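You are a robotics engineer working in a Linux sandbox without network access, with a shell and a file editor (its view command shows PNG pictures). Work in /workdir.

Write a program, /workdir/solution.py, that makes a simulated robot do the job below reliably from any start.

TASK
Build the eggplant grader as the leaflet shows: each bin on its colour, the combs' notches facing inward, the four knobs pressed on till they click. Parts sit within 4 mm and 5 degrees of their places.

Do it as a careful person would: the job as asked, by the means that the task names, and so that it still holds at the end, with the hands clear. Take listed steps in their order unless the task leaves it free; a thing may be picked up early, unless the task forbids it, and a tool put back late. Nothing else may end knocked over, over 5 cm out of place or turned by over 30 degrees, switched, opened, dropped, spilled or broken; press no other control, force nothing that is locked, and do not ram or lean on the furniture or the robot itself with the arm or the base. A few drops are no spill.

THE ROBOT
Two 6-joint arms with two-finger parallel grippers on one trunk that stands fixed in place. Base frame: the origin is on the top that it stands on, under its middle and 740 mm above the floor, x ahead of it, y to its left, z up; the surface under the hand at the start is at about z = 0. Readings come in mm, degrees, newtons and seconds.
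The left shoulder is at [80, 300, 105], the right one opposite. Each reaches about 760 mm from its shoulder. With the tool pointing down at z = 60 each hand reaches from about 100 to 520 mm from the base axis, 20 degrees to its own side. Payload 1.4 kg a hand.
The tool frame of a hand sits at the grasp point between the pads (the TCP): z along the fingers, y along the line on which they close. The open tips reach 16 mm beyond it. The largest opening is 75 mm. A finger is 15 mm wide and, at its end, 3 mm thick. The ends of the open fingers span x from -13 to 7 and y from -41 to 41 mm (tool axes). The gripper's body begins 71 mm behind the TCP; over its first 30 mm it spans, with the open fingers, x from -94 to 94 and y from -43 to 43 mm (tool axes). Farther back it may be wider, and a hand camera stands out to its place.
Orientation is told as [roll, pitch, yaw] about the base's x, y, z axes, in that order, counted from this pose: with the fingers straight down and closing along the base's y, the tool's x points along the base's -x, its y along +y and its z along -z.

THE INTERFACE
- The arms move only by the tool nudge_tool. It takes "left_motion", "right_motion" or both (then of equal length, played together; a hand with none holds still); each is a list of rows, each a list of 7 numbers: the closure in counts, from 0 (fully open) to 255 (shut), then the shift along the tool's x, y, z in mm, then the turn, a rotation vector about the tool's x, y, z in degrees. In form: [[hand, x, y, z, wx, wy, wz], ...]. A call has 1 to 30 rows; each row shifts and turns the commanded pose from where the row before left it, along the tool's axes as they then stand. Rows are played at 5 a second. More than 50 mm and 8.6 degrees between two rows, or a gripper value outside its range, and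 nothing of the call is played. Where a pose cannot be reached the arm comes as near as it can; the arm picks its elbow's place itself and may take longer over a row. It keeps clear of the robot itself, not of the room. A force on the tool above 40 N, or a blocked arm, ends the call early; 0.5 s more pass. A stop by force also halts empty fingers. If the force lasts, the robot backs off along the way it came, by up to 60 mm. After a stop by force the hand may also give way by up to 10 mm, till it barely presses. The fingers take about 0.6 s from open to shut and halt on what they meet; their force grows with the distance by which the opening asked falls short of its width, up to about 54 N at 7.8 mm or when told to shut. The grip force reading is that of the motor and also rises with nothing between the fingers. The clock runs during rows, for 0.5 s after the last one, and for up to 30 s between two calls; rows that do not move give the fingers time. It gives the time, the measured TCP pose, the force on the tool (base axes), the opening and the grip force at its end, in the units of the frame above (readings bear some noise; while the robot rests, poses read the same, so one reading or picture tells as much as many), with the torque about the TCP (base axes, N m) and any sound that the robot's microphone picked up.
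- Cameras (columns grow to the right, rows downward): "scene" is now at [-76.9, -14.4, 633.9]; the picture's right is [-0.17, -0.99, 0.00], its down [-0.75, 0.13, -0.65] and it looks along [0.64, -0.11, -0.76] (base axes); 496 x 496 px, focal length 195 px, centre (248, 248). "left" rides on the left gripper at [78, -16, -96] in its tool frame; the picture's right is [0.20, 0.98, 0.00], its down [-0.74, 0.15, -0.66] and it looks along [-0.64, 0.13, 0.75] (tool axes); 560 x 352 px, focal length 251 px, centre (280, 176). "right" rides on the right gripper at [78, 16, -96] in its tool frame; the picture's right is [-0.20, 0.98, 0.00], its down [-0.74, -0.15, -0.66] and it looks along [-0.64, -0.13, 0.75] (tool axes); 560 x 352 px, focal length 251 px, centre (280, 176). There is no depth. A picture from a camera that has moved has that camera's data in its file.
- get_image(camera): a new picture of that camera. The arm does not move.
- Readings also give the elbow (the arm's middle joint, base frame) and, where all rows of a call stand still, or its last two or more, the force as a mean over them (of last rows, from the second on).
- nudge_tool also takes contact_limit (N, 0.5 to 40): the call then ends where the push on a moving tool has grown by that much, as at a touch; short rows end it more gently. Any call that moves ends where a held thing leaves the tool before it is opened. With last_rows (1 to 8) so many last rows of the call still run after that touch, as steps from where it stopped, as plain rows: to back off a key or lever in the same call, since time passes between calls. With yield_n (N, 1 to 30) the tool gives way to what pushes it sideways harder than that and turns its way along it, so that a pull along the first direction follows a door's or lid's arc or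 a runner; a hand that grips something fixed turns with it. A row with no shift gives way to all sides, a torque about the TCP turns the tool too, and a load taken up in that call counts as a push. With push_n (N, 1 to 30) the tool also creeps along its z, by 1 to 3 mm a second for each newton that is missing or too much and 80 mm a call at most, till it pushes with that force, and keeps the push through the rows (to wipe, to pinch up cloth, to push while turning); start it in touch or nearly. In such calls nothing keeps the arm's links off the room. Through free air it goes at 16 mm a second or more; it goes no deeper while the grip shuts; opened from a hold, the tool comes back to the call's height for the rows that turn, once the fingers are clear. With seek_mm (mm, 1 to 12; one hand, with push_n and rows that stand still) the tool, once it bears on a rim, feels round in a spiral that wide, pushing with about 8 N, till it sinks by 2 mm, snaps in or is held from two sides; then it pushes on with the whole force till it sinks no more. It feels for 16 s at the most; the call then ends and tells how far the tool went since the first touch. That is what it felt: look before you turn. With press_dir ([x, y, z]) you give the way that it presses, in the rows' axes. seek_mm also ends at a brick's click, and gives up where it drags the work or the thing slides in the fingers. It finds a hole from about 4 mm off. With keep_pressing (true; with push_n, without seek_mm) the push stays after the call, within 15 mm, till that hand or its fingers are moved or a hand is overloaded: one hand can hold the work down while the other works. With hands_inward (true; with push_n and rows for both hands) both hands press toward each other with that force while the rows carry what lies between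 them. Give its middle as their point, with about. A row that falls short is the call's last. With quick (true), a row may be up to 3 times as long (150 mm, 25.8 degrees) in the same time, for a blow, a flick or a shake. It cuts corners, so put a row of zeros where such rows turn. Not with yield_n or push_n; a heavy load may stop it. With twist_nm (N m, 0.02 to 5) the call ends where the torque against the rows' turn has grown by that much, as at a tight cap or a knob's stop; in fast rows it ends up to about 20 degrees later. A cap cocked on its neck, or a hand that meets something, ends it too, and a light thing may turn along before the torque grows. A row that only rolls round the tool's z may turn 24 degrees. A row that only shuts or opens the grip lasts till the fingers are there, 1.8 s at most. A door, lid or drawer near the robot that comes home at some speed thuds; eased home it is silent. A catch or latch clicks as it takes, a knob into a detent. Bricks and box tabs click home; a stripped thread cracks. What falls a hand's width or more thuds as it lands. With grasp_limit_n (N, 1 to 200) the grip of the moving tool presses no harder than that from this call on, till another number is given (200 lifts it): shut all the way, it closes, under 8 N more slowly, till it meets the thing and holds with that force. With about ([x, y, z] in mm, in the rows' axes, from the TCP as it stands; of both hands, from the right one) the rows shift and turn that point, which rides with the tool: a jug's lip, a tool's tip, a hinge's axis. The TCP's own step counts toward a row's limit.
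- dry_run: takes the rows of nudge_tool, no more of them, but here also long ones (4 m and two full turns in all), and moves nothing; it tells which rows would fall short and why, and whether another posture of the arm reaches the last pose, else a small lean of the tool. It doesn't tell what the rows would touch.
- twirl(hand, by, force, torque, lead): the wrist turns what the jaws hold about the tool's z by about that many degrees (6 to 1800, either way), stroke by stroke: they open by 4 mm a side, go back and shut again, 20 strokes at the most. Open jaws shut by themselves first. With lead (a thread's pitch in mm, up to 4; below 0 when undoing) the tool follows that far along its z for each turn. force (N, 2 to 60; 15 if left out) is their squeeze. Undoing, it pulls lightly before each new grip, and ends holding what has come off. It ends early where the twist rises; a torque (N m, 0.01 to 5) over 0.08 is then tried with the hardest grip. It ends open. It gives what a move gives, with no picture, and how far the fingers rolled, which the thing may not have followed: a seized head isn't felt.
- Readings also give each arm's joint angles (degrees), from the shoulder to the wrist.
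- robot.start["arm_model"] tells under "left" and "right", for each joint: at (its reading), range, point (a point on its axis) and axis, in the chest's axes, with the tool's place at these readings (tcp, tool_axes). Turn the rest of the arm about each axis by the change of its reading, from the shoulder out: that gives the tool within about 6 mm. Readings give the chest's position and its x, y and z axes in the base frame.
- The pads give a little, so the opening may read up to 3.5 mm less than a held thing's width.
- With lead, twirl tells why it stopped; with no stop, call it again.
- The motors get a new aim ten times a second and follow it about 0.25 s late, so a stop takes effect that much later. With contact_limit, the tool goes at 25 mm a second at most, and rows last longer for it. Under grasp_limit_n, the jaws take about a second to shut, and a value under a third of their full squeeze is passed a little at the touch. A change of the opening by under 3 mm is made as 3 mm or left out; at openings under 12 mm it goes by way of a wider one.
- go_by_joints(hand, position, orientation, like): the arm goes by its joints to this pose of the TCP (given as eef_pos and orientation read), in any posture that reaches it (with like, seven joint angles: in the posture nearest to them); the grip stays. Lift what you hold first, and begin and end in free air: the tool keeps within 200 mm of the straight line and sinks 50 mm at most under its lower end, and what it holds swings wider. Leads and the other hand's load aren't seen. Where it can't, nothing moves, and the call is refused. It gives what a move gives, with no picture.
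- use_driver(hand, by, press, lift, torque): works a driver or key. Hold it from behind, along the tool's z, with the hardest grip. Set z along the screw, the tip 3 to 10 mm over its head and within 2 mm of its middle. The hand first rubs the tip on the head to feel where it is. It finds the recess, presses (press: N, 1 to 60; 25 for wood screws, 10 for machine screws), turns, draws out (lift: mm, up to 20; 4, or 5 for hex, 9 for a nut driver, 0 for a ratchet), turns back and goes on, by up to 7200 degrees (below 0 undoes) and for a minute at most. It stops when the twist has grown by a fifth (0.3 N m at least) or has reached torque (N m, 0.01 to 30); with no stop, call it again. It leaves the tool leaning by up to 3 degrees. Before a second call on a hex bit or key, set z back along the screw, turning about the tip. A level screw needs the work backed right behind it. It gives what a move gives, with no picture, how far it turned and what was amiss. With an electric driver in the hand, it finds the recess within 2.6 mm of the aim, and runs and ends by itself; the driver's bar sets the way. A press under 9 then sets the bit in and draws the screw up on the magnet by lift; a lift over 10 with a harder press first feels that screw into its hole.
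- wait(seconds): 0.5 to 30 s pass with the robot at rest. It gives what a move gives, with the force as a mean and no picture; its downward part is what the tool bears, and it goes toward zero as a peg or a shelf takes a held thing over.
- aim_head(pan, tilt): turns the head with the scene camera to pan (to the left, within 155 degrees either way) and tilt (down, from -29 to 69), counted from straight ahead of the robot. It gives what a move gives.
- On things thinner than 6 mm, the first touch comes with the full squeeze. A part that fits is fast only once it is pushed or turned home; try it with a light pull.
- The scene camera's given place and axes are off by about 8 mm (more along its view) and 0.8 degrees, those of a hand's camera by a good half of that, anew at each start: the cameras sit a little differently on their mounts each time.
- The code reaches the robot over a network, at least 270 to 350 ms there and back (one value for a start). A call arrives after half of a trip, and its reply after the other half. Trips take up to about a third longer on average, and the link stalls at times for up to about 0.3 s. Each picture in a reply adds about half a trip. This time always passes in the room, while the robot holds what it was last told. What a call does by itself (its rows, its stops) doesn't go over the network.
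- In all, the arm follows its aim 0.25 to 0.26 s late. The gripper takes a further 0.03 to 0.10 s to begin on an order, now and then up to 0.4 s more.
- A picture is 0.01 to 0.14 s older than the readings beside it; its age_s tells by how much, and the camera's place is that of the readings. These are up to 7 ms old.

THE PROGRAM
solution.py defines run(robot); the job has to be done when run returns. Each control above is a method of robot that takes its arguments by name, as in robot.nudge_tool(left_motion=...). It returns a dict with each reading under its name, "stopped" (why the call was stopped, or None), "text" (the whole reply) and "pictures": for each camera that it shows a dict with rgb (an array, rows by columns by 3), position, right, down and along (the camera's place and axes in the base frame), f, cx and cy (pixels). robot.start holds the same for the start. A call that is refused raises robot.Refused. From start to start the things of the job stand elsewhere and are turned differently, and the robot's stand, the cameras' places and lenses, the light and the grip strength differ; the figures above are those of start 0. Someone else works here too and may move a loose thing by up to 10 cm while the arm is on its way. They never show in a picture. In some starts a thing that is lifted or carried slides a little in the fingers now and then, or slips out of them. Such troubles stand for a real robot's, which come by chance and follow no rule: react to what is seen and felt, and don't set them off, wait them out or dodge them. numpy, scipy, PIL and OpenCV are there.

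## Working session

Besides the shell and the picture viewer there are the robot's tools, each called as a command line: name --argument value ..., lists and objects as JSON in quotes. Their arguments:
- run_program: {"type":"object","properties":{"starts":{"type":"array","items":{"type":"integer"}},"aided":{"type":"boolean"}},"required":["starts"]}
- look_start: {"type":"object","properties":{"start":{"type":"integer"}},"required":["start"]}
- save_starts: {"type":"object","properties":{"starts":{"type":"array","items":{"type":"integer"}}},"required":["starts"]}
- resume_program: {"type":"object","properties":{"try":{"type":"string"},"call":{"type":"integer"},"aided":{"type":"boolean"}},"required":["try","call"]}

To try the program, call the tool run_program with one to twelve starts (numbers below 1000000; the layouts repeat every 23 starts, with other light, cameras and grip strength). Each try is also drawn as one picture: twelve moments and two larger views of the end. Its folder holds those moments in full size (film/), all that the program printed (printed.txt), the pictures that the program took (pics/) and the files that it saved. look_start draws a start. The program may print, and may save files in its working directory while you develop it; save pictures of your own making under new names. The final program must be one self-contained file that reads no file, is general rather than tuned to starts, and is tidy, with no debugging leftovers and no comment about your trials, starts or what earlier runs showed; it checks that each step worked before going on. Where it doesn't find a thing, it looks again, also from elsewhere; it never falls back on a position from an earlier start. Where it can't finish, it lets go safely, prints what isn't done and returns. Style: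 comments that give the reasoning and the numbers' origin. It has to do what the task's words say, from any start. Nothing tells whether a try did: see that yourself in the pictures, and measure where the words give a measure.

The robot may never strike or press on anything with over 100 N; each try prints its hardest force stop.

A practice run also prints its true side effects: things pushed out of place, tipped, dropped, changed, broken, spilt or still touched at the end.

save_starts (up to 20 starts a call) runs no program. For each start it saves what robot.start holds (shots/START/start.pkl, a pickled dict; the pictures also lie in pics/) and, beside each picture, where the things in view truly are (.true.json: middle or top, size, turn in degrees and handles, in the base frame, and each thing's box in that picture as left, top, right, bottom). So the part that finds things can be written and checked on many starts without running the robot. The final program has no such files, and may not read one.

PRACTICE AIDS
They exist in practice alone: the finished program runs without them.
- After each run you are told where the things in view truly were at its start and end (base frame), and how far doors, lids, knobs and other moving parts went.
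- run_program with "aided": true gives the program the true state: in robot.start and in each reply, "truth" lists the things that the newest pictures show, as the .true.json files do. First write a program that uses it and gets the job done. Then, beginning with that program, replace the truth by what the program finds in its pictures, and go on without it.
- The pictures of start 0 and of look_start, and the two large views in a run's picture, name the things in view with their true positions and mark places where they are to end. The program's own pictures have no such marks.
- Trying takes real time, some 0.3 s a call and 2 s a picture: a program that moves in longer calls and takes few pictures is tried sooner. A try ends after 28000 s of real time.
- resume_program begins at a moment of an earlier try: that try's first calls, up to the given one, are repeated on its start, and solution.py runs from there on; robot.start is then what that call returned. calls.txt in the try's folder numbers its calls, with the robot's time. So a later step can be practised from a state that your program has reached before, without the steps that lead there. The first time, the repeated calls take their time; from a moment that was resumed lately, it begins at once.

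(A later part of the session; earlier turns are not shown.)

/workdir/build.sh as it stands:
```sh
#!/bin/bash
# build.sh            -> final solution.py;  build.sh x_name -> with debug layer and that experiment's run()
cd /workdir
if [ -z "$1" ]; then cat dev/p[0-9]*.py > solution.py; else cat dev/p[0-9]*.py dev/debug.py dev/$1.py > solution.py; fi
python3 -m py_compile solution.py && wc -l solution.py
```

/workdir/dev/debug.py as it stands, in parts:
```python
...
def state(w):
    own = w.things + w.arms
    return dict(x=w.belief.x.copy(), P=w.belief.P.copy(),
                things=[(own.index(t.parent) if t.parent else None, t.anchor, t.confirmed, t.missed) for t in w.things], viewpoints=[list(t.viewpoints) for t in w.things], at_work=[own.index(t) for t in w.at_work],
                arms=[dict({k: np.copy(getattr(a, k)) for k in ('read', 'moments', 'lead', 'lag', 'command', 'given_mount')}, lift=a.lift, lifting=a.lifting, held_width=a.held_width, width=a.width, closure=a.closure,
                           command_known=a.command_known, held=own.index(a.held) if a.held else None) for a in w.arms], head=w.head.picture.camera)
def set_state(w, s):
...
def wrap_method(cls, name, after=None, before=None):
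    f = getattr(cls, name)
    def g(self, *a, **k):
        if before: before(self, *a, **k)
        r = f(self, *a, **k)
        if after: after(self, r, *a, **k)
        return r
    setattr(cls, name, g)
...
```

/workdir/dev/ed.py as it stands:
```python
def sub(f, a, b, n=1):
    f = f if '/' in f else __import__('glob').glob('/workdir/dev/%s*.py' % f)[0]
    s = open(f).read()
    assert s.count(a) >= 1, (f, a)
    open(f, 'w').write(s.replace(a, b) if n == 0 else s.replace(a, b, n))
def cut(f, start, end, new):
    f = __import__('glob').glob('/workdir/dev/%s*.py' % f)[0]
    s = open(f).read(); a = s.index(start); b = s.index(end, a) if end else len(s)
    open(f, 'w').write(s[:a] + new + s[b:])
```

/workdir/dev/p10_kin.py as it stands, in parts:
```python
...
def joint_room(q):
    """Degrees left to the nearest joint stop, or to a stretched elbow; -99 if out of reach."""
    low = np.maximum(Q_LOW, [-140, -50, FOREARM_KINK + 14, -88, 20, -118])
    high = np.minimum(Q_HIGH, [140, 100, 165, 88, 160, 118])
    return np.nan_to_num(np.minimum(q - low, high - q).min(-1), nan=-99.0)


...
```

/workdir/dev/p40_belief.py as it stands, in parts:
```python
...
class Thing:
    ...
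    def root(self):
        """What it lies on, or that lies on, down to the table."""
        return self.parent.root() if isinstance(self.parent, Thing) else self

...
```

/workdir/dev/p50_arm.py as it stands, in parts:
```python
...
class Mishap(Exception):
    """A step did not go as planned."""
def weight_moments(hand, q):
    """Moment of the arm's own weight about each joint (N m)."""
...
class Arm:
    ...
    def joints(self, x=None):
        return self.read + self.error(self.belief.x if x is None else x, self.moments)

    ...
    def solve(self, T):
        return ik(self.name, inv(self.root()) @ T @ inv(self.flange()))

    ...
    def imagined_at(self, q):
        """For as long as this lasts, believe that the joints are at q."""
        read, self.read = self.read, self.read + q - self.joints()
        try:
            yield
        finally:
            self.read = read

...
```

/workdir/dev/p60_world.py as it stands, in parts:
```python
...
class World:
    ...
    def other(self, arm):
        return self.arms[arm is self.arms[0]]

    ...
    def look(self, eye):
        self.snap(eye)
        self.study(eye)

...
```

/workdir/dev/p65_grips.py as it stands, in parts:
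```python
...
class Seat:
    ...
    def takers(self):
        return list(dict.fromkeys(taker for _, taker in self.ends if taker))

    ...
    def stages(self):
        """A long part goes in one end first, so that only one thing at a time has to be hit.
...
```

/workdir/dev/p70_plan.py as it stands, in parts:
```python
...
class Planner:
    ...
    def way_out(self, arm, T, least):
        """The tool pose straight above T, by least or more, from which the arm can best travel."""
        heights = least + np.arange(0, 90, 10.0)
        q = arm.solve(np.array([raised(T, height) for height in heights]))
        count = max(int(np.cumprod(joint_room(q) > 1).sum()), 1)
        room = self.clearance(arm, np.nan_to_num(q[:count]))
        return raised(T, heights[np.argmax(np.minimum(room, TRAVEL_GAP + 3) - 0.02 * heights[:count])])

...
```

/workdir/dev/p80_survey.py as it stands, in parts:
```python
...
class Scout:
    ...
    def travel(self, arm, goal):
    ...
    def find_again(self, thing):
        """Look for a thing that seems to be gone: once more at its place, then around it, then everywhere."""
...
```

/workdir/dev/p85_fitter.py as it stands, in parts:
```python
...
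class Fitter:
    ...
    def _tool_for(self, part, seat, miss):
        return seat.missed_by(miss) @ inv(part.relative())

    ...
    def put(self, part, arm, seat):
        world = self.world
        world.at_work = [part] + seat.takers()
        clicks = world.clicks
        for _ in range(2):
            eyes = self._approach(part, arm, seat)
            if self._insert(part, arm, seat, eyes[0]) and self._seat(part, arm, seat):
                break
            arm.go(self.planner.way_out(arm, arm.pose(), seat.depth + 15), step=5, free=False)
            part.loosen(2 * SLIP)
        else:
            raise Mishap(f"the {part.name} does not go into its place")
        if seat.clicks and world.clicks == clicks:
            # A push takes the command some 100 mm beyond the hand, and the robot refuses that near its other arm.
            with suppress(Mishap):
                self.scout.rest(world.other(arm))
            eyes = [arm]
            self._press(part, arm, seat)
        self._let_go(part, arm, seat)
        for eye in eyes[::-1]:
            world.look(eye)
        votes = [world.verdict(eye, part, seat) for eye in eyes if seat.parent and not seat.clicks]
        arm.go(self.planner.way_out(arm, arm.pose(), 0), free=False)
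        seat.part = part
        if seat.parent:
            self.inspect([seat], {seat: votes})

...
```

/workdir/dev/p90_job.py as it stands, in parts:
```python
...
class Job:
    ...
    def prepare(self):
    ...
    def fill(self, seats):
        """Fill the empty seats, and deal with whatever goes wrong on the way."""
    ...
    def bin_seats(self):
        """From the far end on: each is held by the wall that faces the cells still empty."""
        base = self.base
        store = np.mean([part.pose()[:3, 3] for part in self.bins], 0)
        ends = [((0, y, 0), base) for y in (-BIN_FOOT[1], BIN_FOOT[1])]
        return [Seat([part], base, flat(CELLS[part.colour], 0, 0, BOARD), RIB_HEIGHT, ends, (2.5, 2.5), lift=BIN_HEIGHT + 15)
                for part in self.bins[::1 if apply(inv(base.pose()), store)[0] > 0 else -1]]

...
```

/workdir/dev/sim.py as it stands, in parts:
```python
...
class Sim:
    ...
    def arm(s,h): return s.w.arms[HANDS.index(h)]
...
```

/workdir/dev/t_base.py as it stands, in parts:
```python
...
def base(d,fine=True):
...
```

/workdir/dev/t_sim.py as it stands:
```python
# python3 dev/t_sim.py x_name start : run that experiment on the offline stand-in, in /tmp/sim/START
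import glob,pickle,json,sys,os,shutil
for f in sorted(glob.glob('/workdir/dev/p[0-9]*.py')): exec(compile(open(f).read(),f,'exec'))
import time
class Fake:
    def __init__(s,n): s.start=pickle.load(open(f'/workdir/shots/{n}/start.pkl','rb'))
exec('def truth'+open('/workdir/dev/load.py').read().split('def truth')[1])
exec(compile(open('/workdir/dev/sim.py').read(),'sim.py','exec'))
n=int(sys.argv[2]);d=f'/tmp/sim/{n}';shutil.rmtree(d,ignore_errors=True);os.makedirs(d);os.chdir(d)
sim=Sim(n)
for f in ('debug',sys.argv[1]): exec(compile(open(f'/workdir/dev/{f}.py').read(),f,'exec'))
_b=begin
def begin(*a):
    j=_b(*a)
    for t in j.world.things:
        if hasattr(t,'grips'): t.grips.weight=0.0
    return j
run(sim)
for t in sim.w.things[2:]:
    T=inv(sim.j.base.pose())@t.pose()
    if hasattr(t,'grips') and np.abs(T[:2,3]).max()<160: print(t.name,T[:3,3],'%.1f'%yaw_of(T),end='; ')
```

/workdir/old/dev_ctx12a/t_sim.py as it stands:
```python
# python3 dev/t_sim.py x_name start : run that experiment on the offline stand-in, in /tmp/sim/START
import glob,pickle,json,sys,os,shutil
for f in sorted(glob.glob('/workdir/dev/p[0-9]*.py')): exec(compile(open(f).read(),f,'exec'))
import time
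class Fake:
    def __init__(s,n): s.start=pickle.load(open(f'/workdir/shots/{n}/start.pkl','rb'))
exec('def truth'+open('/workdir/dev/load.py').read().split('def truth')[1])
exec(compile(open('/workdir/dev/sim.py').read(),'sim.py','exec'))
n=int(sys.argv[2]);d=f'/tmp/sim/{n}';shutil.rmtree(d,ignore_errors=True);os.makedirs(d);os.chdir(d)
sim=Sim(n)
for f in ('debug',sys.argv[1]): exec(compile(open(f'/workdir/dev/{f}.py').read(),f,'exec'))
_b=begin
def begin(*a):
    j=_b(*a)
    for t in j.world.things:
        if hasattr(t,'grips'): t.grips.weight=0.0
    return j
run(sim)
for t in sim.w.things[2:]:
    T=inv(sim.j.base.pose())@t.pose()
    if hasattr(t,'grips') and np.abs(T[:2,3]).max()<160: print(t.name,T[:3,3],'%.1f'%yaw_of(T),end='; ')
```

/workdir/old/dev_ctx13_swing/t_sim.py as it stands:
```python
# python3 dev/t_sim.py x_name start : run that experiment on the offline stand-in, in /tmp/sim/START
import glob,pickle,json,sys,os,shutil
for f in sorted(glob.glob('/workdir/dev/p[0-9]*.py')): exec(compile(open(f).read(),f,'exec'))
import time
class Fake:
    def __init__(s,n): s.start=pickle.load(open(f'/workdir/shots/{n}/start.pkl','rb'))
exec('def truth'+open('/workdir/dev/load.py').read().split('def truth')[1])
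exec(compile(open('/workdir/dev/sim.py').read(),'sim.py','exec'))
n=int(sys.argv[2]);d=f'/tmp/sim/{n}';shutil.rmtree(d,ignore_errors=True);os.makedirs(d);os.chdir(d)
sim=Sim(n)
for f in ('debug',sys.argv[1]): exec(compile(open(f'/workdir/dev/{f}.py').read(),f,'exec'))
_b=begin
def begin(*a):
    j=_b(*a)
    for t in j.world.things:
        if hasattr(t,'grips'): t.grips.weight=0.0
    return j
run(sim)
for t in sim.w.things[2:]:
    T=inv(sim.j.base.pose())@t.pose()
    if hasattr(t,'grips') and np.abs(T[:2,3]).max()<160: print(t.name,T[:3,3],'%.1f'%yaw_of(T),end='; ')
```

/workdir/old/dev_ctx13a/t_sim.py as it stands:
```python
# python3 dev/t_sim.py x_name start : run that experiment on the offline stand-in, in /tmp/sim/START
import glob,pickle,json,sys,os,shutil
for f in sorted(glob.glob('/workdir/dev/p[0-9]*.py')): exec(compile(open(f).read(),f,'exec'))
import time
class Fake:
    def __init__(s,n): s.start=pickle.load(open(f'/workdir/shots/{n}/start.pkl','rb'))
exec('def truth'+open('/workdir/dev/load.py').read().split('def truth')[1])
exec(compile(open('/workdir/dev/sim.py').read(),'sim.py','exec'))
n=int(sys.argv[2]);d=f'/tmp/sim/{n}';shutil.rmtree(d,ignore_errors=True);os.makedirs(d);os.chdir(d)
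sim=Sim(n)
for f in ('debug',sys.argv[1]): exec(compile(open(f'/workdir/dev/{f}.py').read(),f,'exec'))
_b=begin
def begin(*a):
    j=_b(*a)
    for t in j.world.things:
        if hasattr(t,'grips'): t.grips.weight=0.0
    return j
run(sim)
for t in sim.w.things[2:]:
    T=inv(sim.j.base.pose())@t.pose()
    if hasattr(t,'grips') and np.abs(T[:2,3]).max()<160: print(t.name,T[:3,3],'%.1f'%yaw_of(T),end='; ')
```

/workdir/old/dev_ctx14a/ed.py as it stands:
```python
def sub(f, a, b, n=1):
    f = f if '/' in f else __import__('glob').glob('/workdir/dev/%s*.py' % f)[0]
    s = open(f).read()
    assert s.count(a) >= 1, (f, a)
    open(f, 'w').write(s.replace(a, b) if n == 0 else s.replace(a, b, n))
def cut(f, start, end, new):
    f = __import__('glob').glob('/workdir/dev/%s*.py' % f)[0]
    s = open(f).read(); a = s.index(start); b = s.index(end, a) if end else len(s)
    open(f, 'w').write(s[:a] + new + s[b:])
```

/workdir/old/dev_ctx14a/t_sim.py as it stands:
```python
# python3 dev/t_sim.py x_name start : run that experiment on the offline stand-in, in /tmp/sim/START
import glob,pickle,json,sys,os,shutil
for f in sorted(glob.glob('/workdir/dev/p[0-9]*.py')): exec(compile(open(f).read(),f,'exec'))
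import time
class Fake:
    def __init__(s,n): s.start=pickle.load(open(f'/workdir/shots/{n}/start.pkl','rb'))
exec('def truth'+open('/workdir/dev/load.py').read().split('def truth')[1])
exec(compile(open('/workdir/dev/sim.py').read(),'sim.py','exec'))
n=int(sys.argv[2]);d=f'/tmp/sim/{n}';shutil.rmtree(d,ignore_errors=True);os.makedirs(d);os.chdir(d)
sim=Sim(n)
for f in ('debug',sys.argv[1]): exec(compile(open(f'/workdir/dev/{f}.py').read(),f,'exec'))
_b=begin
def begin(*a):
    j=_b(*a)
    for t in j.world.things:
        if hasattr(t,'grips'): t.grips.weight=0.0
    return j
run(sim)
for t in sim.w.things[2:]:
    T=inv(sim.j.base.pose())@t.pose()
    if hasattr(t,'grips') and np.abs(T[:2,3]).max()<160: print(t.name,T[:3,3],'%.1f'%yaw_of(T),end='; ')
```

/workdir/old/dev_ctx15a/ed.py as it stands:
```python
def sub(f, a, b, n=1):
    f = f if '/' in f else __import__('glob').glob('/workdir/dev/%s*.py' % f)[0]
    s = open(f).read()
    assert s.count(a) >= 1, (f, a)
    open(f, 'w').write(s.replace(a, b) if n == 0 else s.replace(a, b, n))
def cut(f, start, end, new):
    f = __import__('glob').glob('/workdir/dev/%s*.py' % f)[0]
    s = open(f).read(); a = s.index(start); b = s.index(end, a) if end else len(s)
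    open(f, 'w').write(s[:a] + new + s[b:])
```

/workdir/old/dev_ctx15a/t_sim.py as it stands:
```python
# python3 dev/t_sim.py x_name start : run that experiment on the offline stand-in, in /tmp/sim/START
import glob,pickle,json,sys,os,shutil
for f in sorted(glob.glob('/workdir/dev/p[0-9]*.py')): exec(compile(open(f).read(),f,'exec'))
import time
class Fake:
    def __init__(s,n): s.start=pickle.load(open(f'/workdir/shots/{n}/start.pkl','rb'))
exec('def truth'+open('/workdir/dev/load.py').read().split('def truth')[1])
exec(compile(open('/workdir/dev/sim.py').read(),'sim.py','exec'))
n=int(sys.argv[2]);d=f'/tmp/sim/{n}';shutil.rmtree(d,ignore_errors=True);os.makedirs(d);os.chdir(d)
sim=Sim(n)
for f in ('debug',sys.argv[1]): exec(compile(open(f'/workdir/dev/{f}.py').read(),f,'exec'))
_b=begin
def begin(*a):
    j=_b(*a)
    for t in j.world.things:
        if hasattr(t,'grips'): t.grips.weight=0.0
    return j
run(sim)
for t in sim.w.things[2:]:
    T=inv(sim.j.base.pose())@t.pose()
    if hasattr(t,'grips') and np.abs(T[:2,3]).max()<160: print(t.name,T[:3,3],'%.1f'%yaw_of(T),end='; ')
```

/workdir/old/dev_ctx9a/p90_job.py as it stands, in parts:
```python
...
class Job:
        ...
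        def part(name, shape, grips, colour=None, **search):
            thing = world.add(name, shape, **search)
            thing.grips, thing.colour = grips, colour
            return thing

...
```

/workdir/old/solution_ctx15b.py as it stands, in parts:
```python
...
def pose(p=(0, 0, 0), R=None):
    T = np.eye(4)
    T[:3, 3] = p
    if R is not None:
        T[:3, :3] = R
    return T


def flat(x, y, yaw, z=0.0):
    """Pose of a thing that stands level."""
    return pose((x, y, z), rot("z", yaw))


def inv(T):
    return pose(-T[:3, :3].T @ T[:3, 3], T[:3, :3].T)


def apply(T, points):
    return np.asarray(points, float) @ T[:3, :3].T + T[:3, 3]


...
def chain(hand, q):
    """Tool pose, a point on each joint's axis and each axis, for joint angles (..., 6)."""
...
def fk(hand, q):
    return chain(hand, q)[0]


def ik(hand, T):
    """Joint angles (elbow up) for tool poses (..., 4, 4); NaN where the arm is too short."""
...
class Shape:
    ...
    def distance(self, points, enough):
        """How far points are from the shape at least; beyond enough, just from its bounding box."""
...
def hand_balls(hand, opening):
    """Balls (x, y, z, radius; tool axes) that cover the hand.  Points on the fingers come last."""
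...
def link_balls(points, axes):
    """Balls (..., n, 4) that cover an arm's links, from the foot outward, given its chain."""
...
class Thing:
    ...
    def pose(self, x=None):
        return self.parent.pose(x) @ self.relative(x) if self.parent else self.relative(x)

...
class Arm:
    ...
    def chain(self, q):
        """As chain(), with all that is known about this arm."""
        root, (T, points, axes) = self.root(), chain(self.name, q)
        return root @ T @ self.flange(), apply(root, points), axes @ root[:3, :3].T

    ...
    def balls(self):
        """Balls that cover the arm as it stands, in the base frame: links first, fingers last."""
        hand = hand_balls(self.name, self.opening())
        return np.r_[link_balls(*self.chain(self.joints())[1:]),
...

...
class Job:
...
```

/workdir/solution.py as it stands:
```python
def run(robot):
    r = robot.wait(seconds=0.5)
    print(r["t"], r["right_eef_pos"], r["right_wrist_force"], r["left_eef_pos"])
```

resume_program --try "043_start148" --call 59 --aided true

```text
start 148: the program ran to its end; ended at 194 s after 1 calls; force stops 0; side effects: none; picture: runs/045_start148/film.png
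truly, at the start (base frame, mm): grader base middle [355.0, -102.0, 16.0], turned -90.0 degrees; size bin middle [295.0, -412.0, 20.0], turned -89.0 degrees; size bin middle [300.0, -336.0, 20.0], turned -91.0 degrees; size bin middle [524.0, -525.0, 20.0], turned -101.0 degrees; size bin middle [178.0, -558.0, 20.0], turned -158.0 degrees; tall comb middle [317.0, 166.0, 72.0], turned -83.0 degrees; keeper bar middle [313.0, 231.0, 7.0], turned -87.0 degrees; short comb middle [323.0, 112.0, 60.0], turned -83.0 degrees; keeper bar middle [295.0, 338.0, 7.0], turned 86.0 degrees; grading rod middle [528.0, 223.0, 18.0], turned -168.0 degrees; grading rod middle [558.0, 230.0, 18.0], turned -168.0 degrees; grading rod middle [588.0, 236.0, 18.0], turned -168.0 degrees; grading rod middle [619.0, 243.0, 18.0], turned -168.0 degrees; push knob middle [204.0, -45.0, 9.0], turned -128.0 degrees; push knob middle [501.0, -280.0, 9.0], turned -7.0 degrees; push knob middle [407.0, -478.0, 9.0], turned -54.0 degrees
truly, at the end (base frame, mm): grader base middle [338.0, -127.0, 16.0], turned -90.0 degrees; size bin middle [295.0, -412.0, 20.0], turned -89.0 degrees; size bin middle [300.0, -336.0, 20.0], turned -91.0 degrees; size bin middle [524.0, -525.0, 20.0], turned -101.0 degrees; size bin middle [178.0, -558.0, 20.0], turned -158.0 degrees; tall comb middle [317.0, 166.0, 72.0], turned -83.0 degrees; keeper bar middle [313.0, 231.0, 7.0], turned -87.0 degrees; short comb middle [323.0, 112.0, 60.0], turned -83.0 degrees; keeper bar middle [295.0, 338.0, 7.0], turned 86.0 degrees; grading rod middle [528.0, 223.0, 18.0], turned -168.0 degrees; grading rod middle [558.0, 230.0, 18.0], turned -168.0 degrees; grading rod middle [588.0, 236.0, 18.0], turned -168.0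 degrees; grading rod middle [619.0, 243.0, 18.0], turned -168.0 degrees; push knob middle [204.0, -45.0, 9.0], turned -128.0 degrees; push knob middle [501.0, -280.0, 9.0], turned -7.0 degrees; push knob middle [407.0, -478.0, 9.0], turned -54.0 degrees
194.2 [290.9, -444.0, 81.7] [0.5, -0.7, 0.7] [288.1, 301.1, 261.4]
```

resume_program --try "043_start148" --call 58 --aided true

```text
start 148: the program ran to its end; ended at 188 s after 1 calls; force stops 0; side effects: none; picture: runs/046_start148/film.png
truly, at the start (base frame, mm): grader base middle [355.0, -102.0, 16.0], turned -90.0 degrees; size bin middle [295.0, -412.0, 20.0], turned -89.0 degrees; size bin middle [300.0, -336.0, 20.0], turned -91.0 degrees; size bin middle [524.0, -525.0, 20.0], turned -101.0 degrees; size bin middle [178.0, -558.0, 20.0], turned -158.0 degrees; tall comb middle [317.0, 166.0, 72.0], turned -83.0 degrees; keeper bar middle [313.0, 231.0, 7.0], turned -87.0 degrees; short comb middle [323.0, 112.0, 60.0], turned -83.0 degrees; keeper bar middle [295.0, 338.0, 7.0], turned 86.0 degrees; grading rod middle [528.0, 223.0, 18.0], turned -168.0 degrees; grading rod middle [558.0, 230.0, 18.0], turned -168.0 degrees; grading rod middle [588.0, 236.0, 18.0], turned -168.0 degrees; grading rod middle [619.0, 243.0, 18.0], turned -168.0 degrees; push knob middle [204.0, -45.0, 9.0], turned -128.0 degrees; push knob middle [501.0, -280.0, 9.0], turned -7.0 degrees; push knob middle [407.0, -478.0, 9.0], turned -54.0 degrees
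truly, at the end (base frame, mm): grader base middle [355.0, -102.0, 16.0], turned -90.0 degrees; size bin middle [300.0, -336.0, 20.0], turned -91.0 degrees; size bin middle [178.0, -558.0, 20.0], turned -158.0 degrees; tall comb middle [317.0, 166.0, 72.0], turned -83.0 degrees; keeper bar middle [313.0, 231.0, 7.0], turned -87.0 degrees; short comb middle [323.0, 112.0, 60.0], turned -83.0 degrees; keeper bar middle [295.0, 338.0, 7.0], turned 86.0 degrees; grading rod middle [528.0, 223.0, 18.0], turned -168.0 degrees; grading rod middle [558.0, 230.0, 18.0], turned -168.0 degrees; grading rod middle [588.0, 236.0, 18.0], turned -168.0 degrees; grading rod middle [619.0, 243.0, 18.0], turned -168.0 degrees; push knob middle [204.0, -45.0, 9.0], turned -128.0 degrees; push knob middle [510.0, -23.0, 9.0], turned -170.0 degrees; grader leaflet middle [642.0, -199.0, 133.0], turned -90.0 degrees; comb holder middle [320.0, 139.0, 11.0], turned -83.0 degrees; rod rest middle [572.0, 233.0, 9.0], turned -78.0 degrees
188.2 [481.6, -12.6, 135.1] [0.0, -0.3, 0.9] [288.0, 301.0, 261.2]
```

```bash
cd /workdir && cat dev/t_moved.py | head -30; python3 - <<'E'
# base movement in all earlier logged runs: start vs. end, from the truth in the snaps
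import glob,pickle,numpy as np
for d in sorted(glob.glob('runs/03[0167]_start*')+glob.glob('runs/02[569]_start*')):
    S=sorted(glob.glob(d+'/snap/[0-9][0-9][0-9].pkl'))
    B=[]
    for f in S[:3]+S[len(S)//4::max(len(S)//4,1)]:
        t=pickle.load(open(f,'rb'))['truth'] or []
        if isinstance(t,dict): t=t.get('things',[])
        B+=[(x['centre'][0],x['centre'][1],x['yaw']) for x in t if x['name']=='grader base']
    if B and np.abs(np.array(B[-1])-B[0]).max()>3: print(d,B[0],B[-1])
E
```

```text
# things that were somewhere else when they were first picked than at the start
import sys,glob,pickle,numpy as np,re
for d in sorted(sum([glob.glob('/workdir/runs/%03d_start*'%int(r)) for r in sys.argv[1:]],[])):
    known={};out=[];counts={'size bin':4,'push knob':4,'keeper bar':2,'grading rod':4}
    for f in sorted(glob.glob(d+'/snap/[0-9][0-9][0-9].pkl')):
        s=pickle.load(open(f,'rb'));T=s['truth'];T=T.get('things') if isinstance(T,dict) else T
        for t in T or []:
            z=t.get('foot_top_z',[0])[0];c=np.array(t['centre'])
            if abs(z)>1.5: continue          # on the table only
            L=known.setdefault(t['name'],[])
            if not any(np.linalg.norm(c-u)<8 for u in L):
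                L.append(c)
                if len(L)>counts.get(t['name'],1): out.append('p%d %s %s'%(int(f[-7:-4]),t['name'],c[:2].round()))
    print(d.split('/')[-1],'; '.join(out[:6]))
runs/025_start6 (309.0, -105.0, -89.0) (310.0, -100.0, -90.0)
```

```bash
cd /workdir && cp old/solution_ctx15b.py solution.py && cat > /tmp/path.py <<'E'
import json,pickle
exec(open('/workdir/solution.py').read())
class Fake: start=pickle.load(open('/workdir/shots/10/start.pkl','rb'))
j=Job(Fake);arm=j.world.arms[1]
def q_of(n):
    d=json.load(open('/workdir/runs/043_start148/pics/%s_right.json'%n))
    C=pose(d['position'],np.c_[d['right'],d['down'],d['along']]);U,_,V=np.linalg.svd(C[:3,:3]);C[:3,:3]=U@V
    return ik('right',C@inv(arm.given_mount))
a,b=q_of('079'),q_of('083');print(fk('right',a)[:3,3].round(),fk('right',b)[:3,3].round())
B=flat(355,-102,-90);hand=hand_balls('right',24)
for s in np.linspace(0,1,11):
    T,p,ax=chain('right',a+s*(b-a));balls=np.r_[link_balls(p,ax)[2:],np.c_[apply(T,hand[:,:3]),hand[:,3]]]
    print('%.1f'%s,T[:3,3].round(),'gap to base %.0f'%(j.base.shape.distance(apply(inv(B),balls[:,:3]),300)-balls[:,3]).min())
E
python3 /tmp/path.py
```

```text
[481. -14. 134.] [ 292. -444.   82.]
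0.0 [481. -14. 134.] gap to base 82
0.1 [488. -73. 125.] gap to base 85
0.2 [ 488. -131.  117.] gap to base 79
0.3 [ 480. -186.  110.] gap to base 59
0.4 [ 466. -238.  103.] gap to base 52
0.5 [ 446. -286.   98.] gap to base 50
0.6 [ 422. -329.   94.] gap to base 66
0.7 [ 393. -367.   90.] gap to base 96
0.8 [ 361. -398.   87.] gap to base 124
0.9 [ 327. -424.   84.] gap to base 149
1.0 [ 292. -444.   82.] gap to base 167
```

```bash
cd /workdir && sed -n 80,260p dev/p60_world.py; cat dev/x_all.py
```

```text
    def outline(self, eye, things):
        return Outline(eye.picture, self.bodies(eye), self.numbers(things), self.blinds(eye))

    def magnification(self, eye, T):
        """Pixels a mm for a thing at T."""
        return eye.picture.f / np.linalg.norm(eye.camera()[:3, 3] - T[:3, 3])

    def _viewpoint(self, eye, thing):
        return (inv(thing.pose()) @ eye.camera())[:3, 3]

    def _novelty(self, eye, thing):
        """Pictures from the same side err alike, so each further one is worth less."""
        here = self._viewpoint(eye, thing)
        return 1 / (1 + sum(np.linalg.norm(here - there) < 25 for there in thing.viewpoints[-12:])) ** 0.8

    # --- measuring

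    def snap(self, eye):
        eye.note_picture(Picture(self.robot.get_image(camera=eye.name)["pictures"][eye.name]))

    def measure(self, eye, things, blur=12.0, guess=None):
        """Fit things to the eye's picture and believe it.  Gives support(things), as of a Fit.

        guess(place, size) may tell where the fit begins; place(w) is the first thing's pose in the camera.
        """
        belief, wanted, poses = self.belief, self.numbers(things), self._poses()
        moving = list(things) + [eye] * (eye in self.arms)

        def place(x):
            poses[self.numbers(moving)] = [owner.pose(x) for owner in moving]
            return inv(eye.camera(x)) @ poses

        before = place(belief.x)
        D = belief.directions(lambda x: np.concatenate([difference(*pair) for pair in
                                                        zip(place(x)[wanted], before[wanted])]), uses(eye, *things))
        w = guess(lambda v: place(belief.x + D @ v)[wanted[0]], D.shape[1]) if guess else np.zeros(D.shape[1])
        worth = np.zeros(len(poses))
        worth[wanted] = [1.0 if thing is eye else self._novelty(eye, thing) for thing in things]
        fit = Fit(eye.picture, self._shapes(), worth, self.blinds(eye), lambda v: place(belief.x + D @ v), w, blur)
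        belief.take(D, fit.w, fit.cov)
        return lambda some=things: fit.support(self.numbers(some))

    def best_of(self, attempts, least, enough=0.85):
        """Make attempts, each from the present belief, and keep the one that gives the most.

        Gives that much.  If it is no more than least, the belief stays as it was.
        """
        saved = best = self.save()
        most = 0.0
        for attempt in attempts:
            value = attempt()
            if value > max(most, least):
                best = self.save()
            most = max(most, value)
            self.restore(saved)
            if most > enough:
                break
        self.restore(best)
        return most

    def sight_fingers(self, arm):
        """Learn from the fingers in a picture how the hand's camera sits on its mount."""
        def attempt():
            return self.measure(arm, [arm], 8.0, lambda _, size: 0.9 * self.random.normal(size=size))()[1]

        self.snap(arm)
        return self.best_of([attempt] * 8, GOOD_SHARE) > GOOD_SHARE

    def align(self, eye, thing):
        """Measure a thing that may lie far from where the picture should show it.  Gives its share."""
        def attempt():
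            count, share = self.measure(eye, family, 6.0, lambda place, size: best_guess(
                eye.picture, self._marks(thing), place, size, self.random))()
            return share * (count >= 10)

        family = self.family(thing)
        return self.best_of([attempt] * 3, GOOD_SHARE, 0.7)

    def look(self, eye):
        self.snap(eye)
        self.study(eye)

    def study(self, eye):
        """Learn from the eye's picture about all things in it, and notice those that have moved."""
        known = self.known()
        if not known:
            return
        counts = np.bincount(self.outline(eye, known).body, minlength=len(known))
        for thing in known:
            thing.seen = 0.0
        things = [t for t, count in zip(known, counts) if count >= 10]
        if not things:
            return
        saved = self.save()
        support = self.measure(eye, things)
        if support()[1] < GOOD_SHARE:              # perhaps it is the camera that is elsewhere
            first = self.save()
            self.restore(saved)
            eye.shake(4)
            shaken, second = self.save(), self.measure(eye, things)
            if second()[1] > support()[1] + 0.1:
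                support, saved = second, shaken
            else:
                self.restore(first)
        shares = {t: support([t]) for t in things}
        doubtful = [t for t in things if shares[t][1] < GOOD_SHARE]
        if doubtful:
            self.restore(saved)
            if len(doubtful) < len(things):
                self.measure(eye, [t for t in things if t not in doubtful])
        for thing in things:
            count, share = shares[thing]
            close = self.magnification(eye, thing.pose()) > CLOSE_VIEW
            if thing in doubtful and thing in self.at_work and count >= 10 and close:
                share = self._look_closer(eye, thing)
            thing.seen = share * (share > 0.45 and count >= 10)
            thing.missed = share < 0.3 and count >= 20 and close or thing.missed and not thing.seen
            if thing.seen:
                thing.viewpoints.append(self._viewpoint(eye, thing))

    def _look_closer(self, eye, thing):
        """Try whether a thing has slipped or been moved.  Gives the share of its edges found."""
        def loosened(what, *unsure):
            what.loosen(*unsure)
            return self.measure(eye, self.family(what))()[1] - 0.12

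        def searched():
            return self.find(eye, root, reach=150) - 0.15

        root = thing.root()
        attempts = [lambda: self.measure(eye, [thing])()[1]]
        if thing.parent in self.arms:
            attempts.append(lambda: loosened(thing, SLIP * [1.5, 5, 1.5, 5, 5, 5], 6.0))
        elif thing.parent:
            attempts.append(lambda: loosened(thing, spread(4, 3, 2, 2)))
        if not root.parent:
            attempts.append(lambda: loosened(root, spread(5, 0, 0, 3)))
        if not isinstance(root, Part):             # a part may lie on something, which one picture does not tell
            attempts.append(searched)
        return self.best_of(attempts, 0.4, GOOD_SHARE)

    # --- searching

    def _marks(self, thing):
        """The marks of a thing and of what lies on it, in its axes."""
        marks = [(paint, heights, *np.array(pair, float)) for paint, heights, *pair in thing.shape.marks]
        return marks + [(paint, heights, *apply(child.relative(), pair)) for child in self.things
                        if child.parent is thing for paint, heights, *pair in self._marks(child)]

    def _hidden(self, eye, family):
        """Gives hidden(paint, height): the pixels where other things may hide or mimic such a mark."""
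        picture, to_camera = eye.picture, inv(eye.camera())
        robot = np.zeros((picture.height, picture.width), np.uint8)
        for ball in self.blinds(eye):
            if ball[2] > ball[3] / 2:
                cv2.fillConvexPoly(robot, picture.silhouette(ball[:3] + ball[3] * BALL_CORNERS), 1)
        owners = self.known() + [None] * 3
        solids = [(owner, paint, apply(T, corners))
                  for owner, shape, T in zip(owners, self._shapes(), self._poses()) if owner not in family
                  for corners, paint in zip(shape.corners, shape.paints)]

        def hidden(paint, height):
            mask = robot.copy()
            for owner, other, corners in solids:
                if owner is None or TONE[other] == TONE[PAINT[paint]] or corners[:, 2].max() > height + 15:
                    seen = apply(to_camera, corners)
                    if seen[:, 2].max() > 10:
                        cv2.fillConvexPoly(mask, picture.silhouette(seen), 1)
            return cv2.dilate(mask, np.ones((5, 5), np.uint8)) > 0

        return hidden

    def candidates(self, eye, thing, reach=None):
        """Search the eye's picture for a thing on the table, with what lies on it: [(score, pose)]."""
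        height = -thing.shape.low[2]
        marks = [(paint, heights, on + height * UP, beside + height * UP) for paint, heights, on, beside in self._marks(thing)]
        area = [(c - reach, c + reach) for c in thing.pose()[:2, 3]] if reach else TABLE_AREA
        peaks = search(eye.picture, eye.camera(), marks, self._hidden(eye, self.family(thing)), area,
                       thing.grain, thing.period)

RESUME = None
def run(robot):
    job = begin(robot, RESUME)
    log('T0', time.time())
    try:
        if not RESUME:
            job.prepare()
            checkpoint(job.world)
        else:
            fill = job.fill
            def fill_rest(seats):
                for seat in seats:
                    for part in seat.parts:
                        if not seat.part and part not in DBG.setdefault('taken', []) and part.parent is seat.parent and seat.holds(part.pose()):
                            seat.part = part; DBG['taken'].append(part)
                fill(seats)
            job.fill = fill_rest
        job.build()
        job.leave()
        print('DONE', job.left_over(), end=' ')
    except Exception:
        print(traceback.format_exc()[-300:]); log(traceback.format_exc())
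    save_events()
    print('calls', DBG['calls'], 'pics', DBG['n'], 'clicks', job.world.clicks, '%.0fs' % (time.time() - DBG['t0']))
```

```bash
cd /workdir && echo "false MISSED of takers in logged runs:" && grep -h -o "MISSED.*" runs/03[0167]_start*/log.txt | tr ' ' '\n' | sort | uniq -c | sort -rn | head -12
cat > dev/x_moved.py <<'E'
# offline only: the true base jumps by MOVE during the way to the first bin
def run(robot):
    job = begin(robot, None); job.prepare(); w = job.world
    saved, true0 = state(w), [(t.parent, t.anchor.copy()) for t in sim.w.things]
    arms0 = [(a.read.copy(), a.cmd.copy(), a.width) for a in sim.w.arms]
    step = sim.step
    def watched(a):
        r = step(a)
        if a.held and a.held.pose()[2, 3] > 13.5:
            d = sim.j.base.shape.distance(apply(inv(sim.j.base.pose()) @ a.held.pose(), a.held.grips.outline), 30)
            if DBG['phase'] == 'approach': DBG['low'] = min(DBG['low'], d.min())
        return r
    sim.step = watched
    wrap_method(Fitter, '_approach', lambda *a: DBG.update(phase='in'), before=lambda *a: DBG.update(phase='approach'))
    for move in ((0, -60), (-70, -70), (0, 100), (70, -70), (-100, 0), (0, -100)):
        set_state(w, saved); DBG.update(low=99, phase='pick')
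        for t, (p, T) in zip(sim.w.things, true0): t.parent, t.anchor = p, T.copy()
        for a, (q, c, width) in zip(sim.w.arms, arms0): a.read, a.cmd, a.width, a.held, a.moments = q.copy(), c.copy(), width, None, weight_moments(a.name, q)
        sim.j.base.anchor = flat(*move, 0) @ sim.j.base.anchor
        seats = job.bin_seats()[:1]; n = DBG['calls']; DBG['calls'] = 0
        try: job.fill(seats)
        except Exception as e: print('EXC', repr(e))
        errs = [np.round((inv(sim.j.base.pose()) @ b.pose())[:3, 3], 1) for b in sim.j.bins if b.pose()[2, 3] > 5]
        print(move, 'least gap on approach %.1f' % DBG['low'], 'bin at', errs, 'calls', DBG['calls'], flush=True)
E
OMP_NUM_THREADS=1 timeout 560 python3 dev/t_sim.py x_moved 10 2>&1 | cut -c1-200 | head -30
```

```text
false MISSED of takers in logged runs:
    564 MISSED
    251 orangeb
    156 rod
     73 yellowb
     40 combhol
     23 redbin
     18 keeperb
     17 greenco
     16 whiteco
     12 base
     11 leaflet
      9 bluebin
(0, -60) least gap on approach -2.2 bin at [array([-91.4,   0.7,  12.3])] calls 24
(-70, -70) least gap on approach -3.3 bin at [array([-160.9,   70.2,   12. ])] calls 24
(0, 100) least gap on approach 7.6 bin at [array([ 9.1,  0.4, 12.1])] calls 24
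(70, -70) least gap on approach -1.7 bin at [array([-90.9,  -0. ,  12. ])] calls 24
(-100, 0) least gap on approach 4.9 bin at [array([-90.8, 100.5,  12. ])] calls 24
(0, -100) least gap on approach -1.6 bin at [array([-91.4,   0.3,  12.5])] calls 24
yellow bin [-91.4   0.3  12.5] 0.0; orange bin [134. -55.   0.] -1.0; knob [-157. -151.    0.] -38.0; knob [ 78. 146.   0.] 83.0; 
```

```bash
cd /workdir && grep -n -E "INSTALL|look|found|verdict|AGAINST|SITS" /tmp/sim/10/log.txt | sed -n '/INSTALL/,$p' | cut -c1-130 | sed -n 12,38p; echo; for f in $(grep -l "MISSED.*base" runs/03[0167]_start*/log.txt); do echo $f; grep -B2 -m1 "MISSED.*base" $f | cut -c1-130; done 2>/dev/null | head -24; sed -n 260,325p dev/p60_world.py
```

```text
95:[24 p31 28s]  SITS [True]
96:[0 p31 28s] INSTALL yellow bin [ 293.5 -408.8    0. ] -> [351.   -7.4  12. ]
99:[3 p32 29s]   look right leaflet yellowb orangeb knob knob MISSED base
101:[5 p33 30s]   look right leaflet yellowb orangeb knob knob MISSED base
106:[10 p34 30s]   look right leaflet yellowb orangeb knob MISSED base
108:[12 p35 32s]   look right leaflet yellowb redbin combhol whiteco rodrest rod rod rod rod MISSED base
110:[14 p36 34s]   look right leaflet yellowb combhol whiteco rodrest rod rod rod rod MISSED base
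112:[16 p37 36s]   look right leaflet yellowb combhol whiteco rodrest rod rod rod rod MISSED base
115:[18 p38 38s]   look right leaflet yellowb combhol whiteco rodrest rod rod rod rod MISSED base
120:[23 p39 40s]   look right leaflet yellowb redbin combhol whiteco rodrest rod rod rod rod MISSED base
121:[23 p39 41s]  verdict right yellow bin 
123:[24 p39 41s]  SITS [True]
124:[0 p39 41s] INSTALL yellow bin [ 293.5 -408.8    0. ] -> [351.   -7.4  12. ]
127:[3 p40 41s]   look right leaflet yellowb orangeb knob knob MISSED base
129:[5 p41 42s]   look right leaflet yellowb orangeb knob knob MISSED base
134:[10 p42 43s]   look right leaflet yellowb orangeb knob MISSED base
136:[12 p43 45s]   look right leaflet yellowb redbin whiteco rodrest rod rod rod rod MISSED base combhol
138:[14 p44 47s]   look right leaflet yellowb rodrest rod rod rod rod MISSED base combhol
140:[16 p45 49s]   look right leaflet yellowb rodrest rod rod rod rod MISSED base combhol
143:[18 p46 51s]   look right leaflet yellowb rodrest rod rod rod rod MISSED base combhol
148:[23 p47 53s]   look right leaflet yellowb redbin whiteco rodrest rod rod rod rod MISSED base combhol
149:[23 p47 54s]  verdict right yellow bin 
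151:[24 p47 54s]  SITS [True]
152:[0 p47 54s] INSTALL yellow bin [ 293.5 -408.8    0. ] -> [351.   -7.4  12. ]
155:[3 p48 54s]   look right yellowb orangeb knob MISSED base knob
157:[5 p49 55s]   look right yellowb orangeb knob MISSED base knob
162:[10 p50 56s]   look right yellowb orangeb MISSED base knob

runs/030_start80/log.txt
[54 p20 171s]  move right cost 0.2 direct lean 2 grasp [-26.4   0.   30. ] lean 2
[55 p20 175s]   route right 1 [ 308.6 -428.6   78.9]
[57 p21 180s]   look right leaflet yellowb orangeb redbin knob knob MISSED base
runs/036_start107/log.txt
[905 p275 2354s]   route right 1 [348.7  19.6 155.3]
[907 p276 2357s]          TRUE [-132.3   -2.1  124. ] z[117.0, 131.0] tilt 1 | est-true [-0.6  2.1 -0. ] z 116.6 131.4
[907 p276 2357s]   look right leaflet yellowb orangeb redbin whiteco rodrest rod rod rod rod keeperb MISSED base greenco

        def doubt(x, y):
            return 0.2 * sum(name == thing.name and np.hypot(x - at[0], y - at[1]) < 40 for name, at in self.decoys)

        return [(score - doubt(x, y), flat(x, y, yaw, height)) for score, x, y, yaw in peaks
                if min(np.hypot(x - axis[0], y - axis[1]) for axis in ARM_AXIS.values()) < FARTHEST]

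    def find(self, eye, thing, reach=None, least=0.5):
        """Search for a thing, and believe the best place.  Gives the share of its edges there, or 0.

        A place is rated by the mean of that share and the search's score, which has to exceed least.
        """
        def attempt(score, T):
            thing.put(None, T, spread(15, 0.1, 0.05, 6))
            blur = max(2.0, 1.5 * thing.grain * self.magnification(eye, T))
            count, share = self.measure(eye, self.family(thing), blur)()
            rating = (score + share) / 2 * (count >= 8 and share > 0.5)
            shares[rating] = share
            return rating

        shares = {}
        peaks = [peak for peak in self.candidates(eye, thing, reach) if peak[0] > max(FOUND_SCORE, 2 * least - 0.9)]
        rating = self.best_of([partial(attempt, *peak) for peak in peaks], least, 0.8)
        if rating <= least:
            return 0.0
        thing.seen, thing.missed = shares[rating], False
        return thing.seen

    def verify(self, eye, thing):
        """Whether the eye's picture shows a thing well and whole enough to be sure of it, at or near its place."""
        family = self.family(thing)
        ends = apply(inv(eye.camera()) @ thing.pose(), thing.shape.hull()[::2])
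        if self.magnification(eye, thing.pose()) < CLOSE_VIEW or eye.picture.inside(eye.picture.project(ends)).mean() < 0.5:
            return False

        def as_believed():
            count, share = self.measure(eye, family)()
            return share * (count >= 10)

        attempts = [as_believed, lambda: self.find(eye, thing, reach=80) - 0.03]
        return self.best_of(attempts, thing.proof, max(thing.proof, 0.75)) > thing.proof

    def verdict(self, eye, part, seat):
        """What the eye's picture tells of a part that is believed in its seat: 1 for, -1 against, 0 too little.

        It is against if the part's edges are not there, or fit clearly better outside the seat.
        Those at a bin's foot are left out: they lie in deep shade, and any raised pose fits them better.
        """
        def loose(guess):
            part.loosen(ASTRAY)
            return self.measure(eye, [part], 5.0 if guess else 12.0, guess)()[1]

        def anywhere(_, size):
            return 0.8 * self.random.normal(size=size)

        if self.magnification(eye, part.pose()) < CLOSE_VIEW or len(self.outline(eye, [part]).body) < 45:
            return 0
        saved, shape = self.save(), part.shape
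        part.shape = copy(shape)
        part.shape.rims = [rim for rim in shape.rims if rim[0][2] > 0]
        seated = self.measure(eye, [part], 4.0)()[1]
        self.restore(saved)
        best = self.best_of([partial(loose, guess) for guess in (None, anywhere, anywhere)], seated + 0.12)
        fits, part.shape = seat.holds(part.pose()), shape
        self.restore(saved)
        return -1 if not fits or max(seated, best) < 0.35 else int(max(seated, best) > GOOD_SHARE)
```

```bash
cd /workdir && python3 - <<'E'
import sys; sys.path.insert(0,'dev')
from ed import sub
sub('p85','''        world = self.world
        world.at_work = [part] + seat.takers()
        clicks = world.clicks
        for _ in range(2):
''','''        world, clicks = self.world, self.world.clicks
        for _ in range(2):
''')
sub('p85','''    def _approach(self, part, arm, seat):
        """Bring the part close over its seat.  Gives the cameras that watch it, the better one first."""
        world = self.world
        above = self._tool_for(part, seat, seat.stages()[0].hover[:1] * [0, 0, 1])
        self.scout.travel(arm, arm.solve(self.planner.way_out(arm, above, 16)))
        world.look(arm)
        eyes = [arm]
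''','''    def _carry(self, part, arm, seat):
        """Take the part to the free air above its seat, and after it if someone moves the base meanwhile."""
        world, bases = self.world, [taker.root() for taker in seat.takers()[:1]]
        for _ in range(4):
            for base in bases:
                if base.missed:
                    self.scout.find_again(base)
            world.at_work, planned = [part] + seat.takers(), seat.pose()
            if joint_room(arm.solve(self._tool_for(part, seat, np.zeros((1, 3))))) < -3:
                break
            above = self._tool_for(part, seat, seat.stages()[0].hover[:1] * [0, 0, 1])
            self.scout.travel(arm, arm.solve(self.planner.way_out(arm, above, 16)))
            world.look(arm)
            if gap(seat.pose(), planned)[0] < 8 and not any(base.missed for base in bases):
                return                             # from no farther off, the way down clears the base's rails
        raise Mishap(f"the {part.name} does not get over its place")

    def _approach(self, part, arm, seat):
        """Bring the part close over its seat.  Gives the cameras that watch it, the better one first."""
        self._carry(part, arm, seat)
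        world, eyes = self.world, [arm]
''')
sub('p80','''    def travel(self, arm, goal):
        for _ in range(4):
''','''    def travel(self, arm, goal):
        if np.isnan(goal).any():
            raise Mishap(f"the {arm.name} arm does not reach that far")
        for _ in range(4):
''')
sub('p85','''        with arm.imagined_at(arm.solve(self._tool_for(part, seat, sunk + 3 * UP))):
''','''        with arm.imagined_at(joints_for(self._tool_for(part, seat, sunk + 3 * UP))):
''')
sub('p85','''        watcher = self.world.other(arm)
        now, sunk = arm.joints(), seat.stages()[0].sunk
''','''        def joints_for(T):
            return np.where(np.isnan(arm.solve(T)), arm.joints(), arm.solve(T))

        watcher, sunk = self.world.other(arm), seat.stages()[0].sunk
''')
sub('p85','''            with arm.imagined_at(np.where(np.isnan(arm.solve(T)), now, arm.solve(T))):
''','''            with arm.imagined_at(joints_for(T)):
''')
E
sed -n '/^class Thing/,/^class Part/p' dev/p40_belief.py | grep -n -A7 -E "def (root|forget|found)"; (OMP_NUM_THREADS=1 timeout 560 python3 dev/t_sim.py x_moved 10 2>&1 | cut -c1-160 | head -12) & (OMP_NUM_THREADS=1 timeout 560 python3 dev/t_sim.py x_moved 4 2>&1 | cut -c1-160 | head -12 > /tmp/m4.txt); wait; echo; cat /tmp/m4.txt
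```

```text
18:    def found(self):
19-        return self.anchor is not None and (not isinstance(self.parent, Thing) or self.parent.found())
20-
21:    def forget(self):
22-        if self.found():
23-            self.last_pose = self.pose()
24-        self.parent = self.anchor = None
25-        self.confirmed = self.missed = False
26-
27:    def root(self):
28-        """What it lies on, or that lies on, down to the table."""
29-        return self.parent.root() if isinstance(self.parent, Thing) else self
30-
31-    def relative(self, x=None):
32-        v = (self.belief.x if x is None else x)[self.block]
33-        return pose(self.anchor[:3, 3] + v[:3], turn(v[3:]) @ self.anchor[:3, :3])
34-
(0, -60) least gap on approach 4.5 bin at [array([-91.4,   0.9,  12.4])] calls 26
(-70, -70) least gap on approach 4.5 bin at [array([-91. ,   0.3,  12.2])] calls 34
no free way for the right arm; trying anew
no free way for the right arm; trying anew
(0, 100) least gap on approach 5.4 bin at [array([-91.1,  -0.3,  12.7])] calls 95
(70, -70) least gap on approach 4.5 bin at [array([-91.4,   1.4,  12.6])] calls 26
(-100, 0) least gap on approach 4.5 bin at [array([-91.2,   1.3,  12.2])] calls 27
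(0, -100) least gap on approach 4.5 bin at [array([-90.8,   1.1,  12.3])] calls 26
yellow bin [-90.8   1.1  12.3] -0.0; orange bin [134. -55.   0.] -1.0; knob [-157. -151.    0.] -38.0; knob [ 78. 146.   0.] 83.0; 

(0, -60) least gap on approach 4.6 bin at [array([-91.2,   0. ,  12.3])] calls 26
(-70, -70) least gap on approach 4.4 bin at [array([-91.1,   0.9,  12.4])] calls 26
no free way for the right arm; trying anew
(0, 100) least gap on approach 4.6 bin at [array([-91.6,  -0.3,  11.8])] calls 60
(70, -70) least gap on approach 5.1 bin at [array([-90.6,   0.2,  12.4])] calls 29
(-100, 0) least gap on approach 4.8 bin at [array([-91.7,  -0.2,  12.7])] calls 39
(0, -100) least gap on approach 4.6 bin at [array([-91.3,  -0.5,  11.9])] calls 29
yellow bin [-91.3  -0.5  11.9] 179.9; orange bin [120.5 -23.6   0. ] 6.0; 
```

```bash
cd /workdir && python3 - <<'E'
import sys; sys.path.insert(0,'dev')
from ed import sub, cut
cut('p85','    def _carry(self','    def _approach(self','''    def _carry(self, part, arm, seat):
        """Take the part to the free air above its seat, and after it if someone moves the base meanwhile."""
        world, base = self.world, seat.parent and seat.parent.root()
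        for _ in range(4):
            lost = base and base.missed
            if lost:
                self.scout.find_again(base)
            world.at_work, planned = [part] + seat.takers(), seat.pose()
            if joint_room(arm.solve(self._tool_for(part, seat, np.zeros((1, 3))))) < -3:
                break
            above = self._tool_for(part, seat, seat.stages()[0].hover[:1] * [0, 0, 1])
            self.scout.travel(arm, arm.solve(self.planner.way_out(arm, above, 16)))
            world.look(arm)
            # A base just found from a good view outweighs this one.  A bin's foot has some 8 mm to the rails.
            if (lost or not base or not base.missed) and gap(seat.pose(), planned)[0] < 8:
                return
        raise Mishap(f"the {part.name} does not get over its place")

''')
E
(OMP_NUM_THREADS=1 timeout 570 python3 dev/t_sim.py x_moved 10 2>&1 | cut -c1-110 | head -9 > /tmp/m10.txt; OMP_NUM_THREADS=1 timeout 300 python3 dev/t_sim.py x_all 4 2>&1 | cut -c1-100 | head -5 >> /tmp/m10.txt) & (OMP_NUM_THREADS=1 timeout 570 python3 dev/t_sim.py x_all 9 2>&1 | cut -c1-100 | head -5 > /tmp/m9.txt); wait; cat /tmp/m10.txt /tmp/m9.txt; ./build.sh
```

```text
(0, -60) least gap on approach 4.5 bin at [array([-91.4,   0.9,  12.4])] calls 26
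(-70, -70) least gap on approach 4.5 bin at [array([-91. ,   0.3,  12.2])] calls 34
no free way for the right arm; trying anew
no free way for the right arm; trying anew
(0, 100) least gap on approach 5.4 bin at [array([-91.1,  -0.3,  12.7])] calls 95
(70, -70) least gap on approach 4.5 bin at [array([-91.4,   1.4,  12.6])] calls 26
(-100, 0) least gap on approach 4.5 bin at [array([-91.2,   1.3,  12.2])] calls 27
(0, -100) least gap on approach 4.5 bin at [array([-90.8,   1.1,  12.3])] calls 26
yellow bin [-90.8   1.1  12.3] -0.0; orange bin [134. -55.   0.] -1.0; knob [-157. -151.    0.] -38.0; knob [ 
DONE [] calls 616 pics 212 clicks 4 168s
yellow bin [-91.    0.1  12.7] -0.0; orange bin [-30.3   0.1  12.3] -0.2; red bin [31.1 -0.6 11.6] 1
DONE [] calls 649 pics 216 clicks 4 190s
yellow bin [-91.2   0.1  12.6] 179.9; orange bin [-30.5   0.2  12.4] 180.0; red bin [30.1  0.2 12.4]
3069 solution.py
```

```bash
cd /workdir && cp solution.py old/solution_ctx15c.py && tail -5 solution.py && df -h . | tail -1
```

```text
        job.build()
    except Mishap as mishap:
        print(f"giving up: {mishap}")
    job.leave()
    print("not built in: " + ", ".join(job.left_over()) if job.left_over() else "the grader is built")
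/dev/vda        252G   39G   43G  48% /
```

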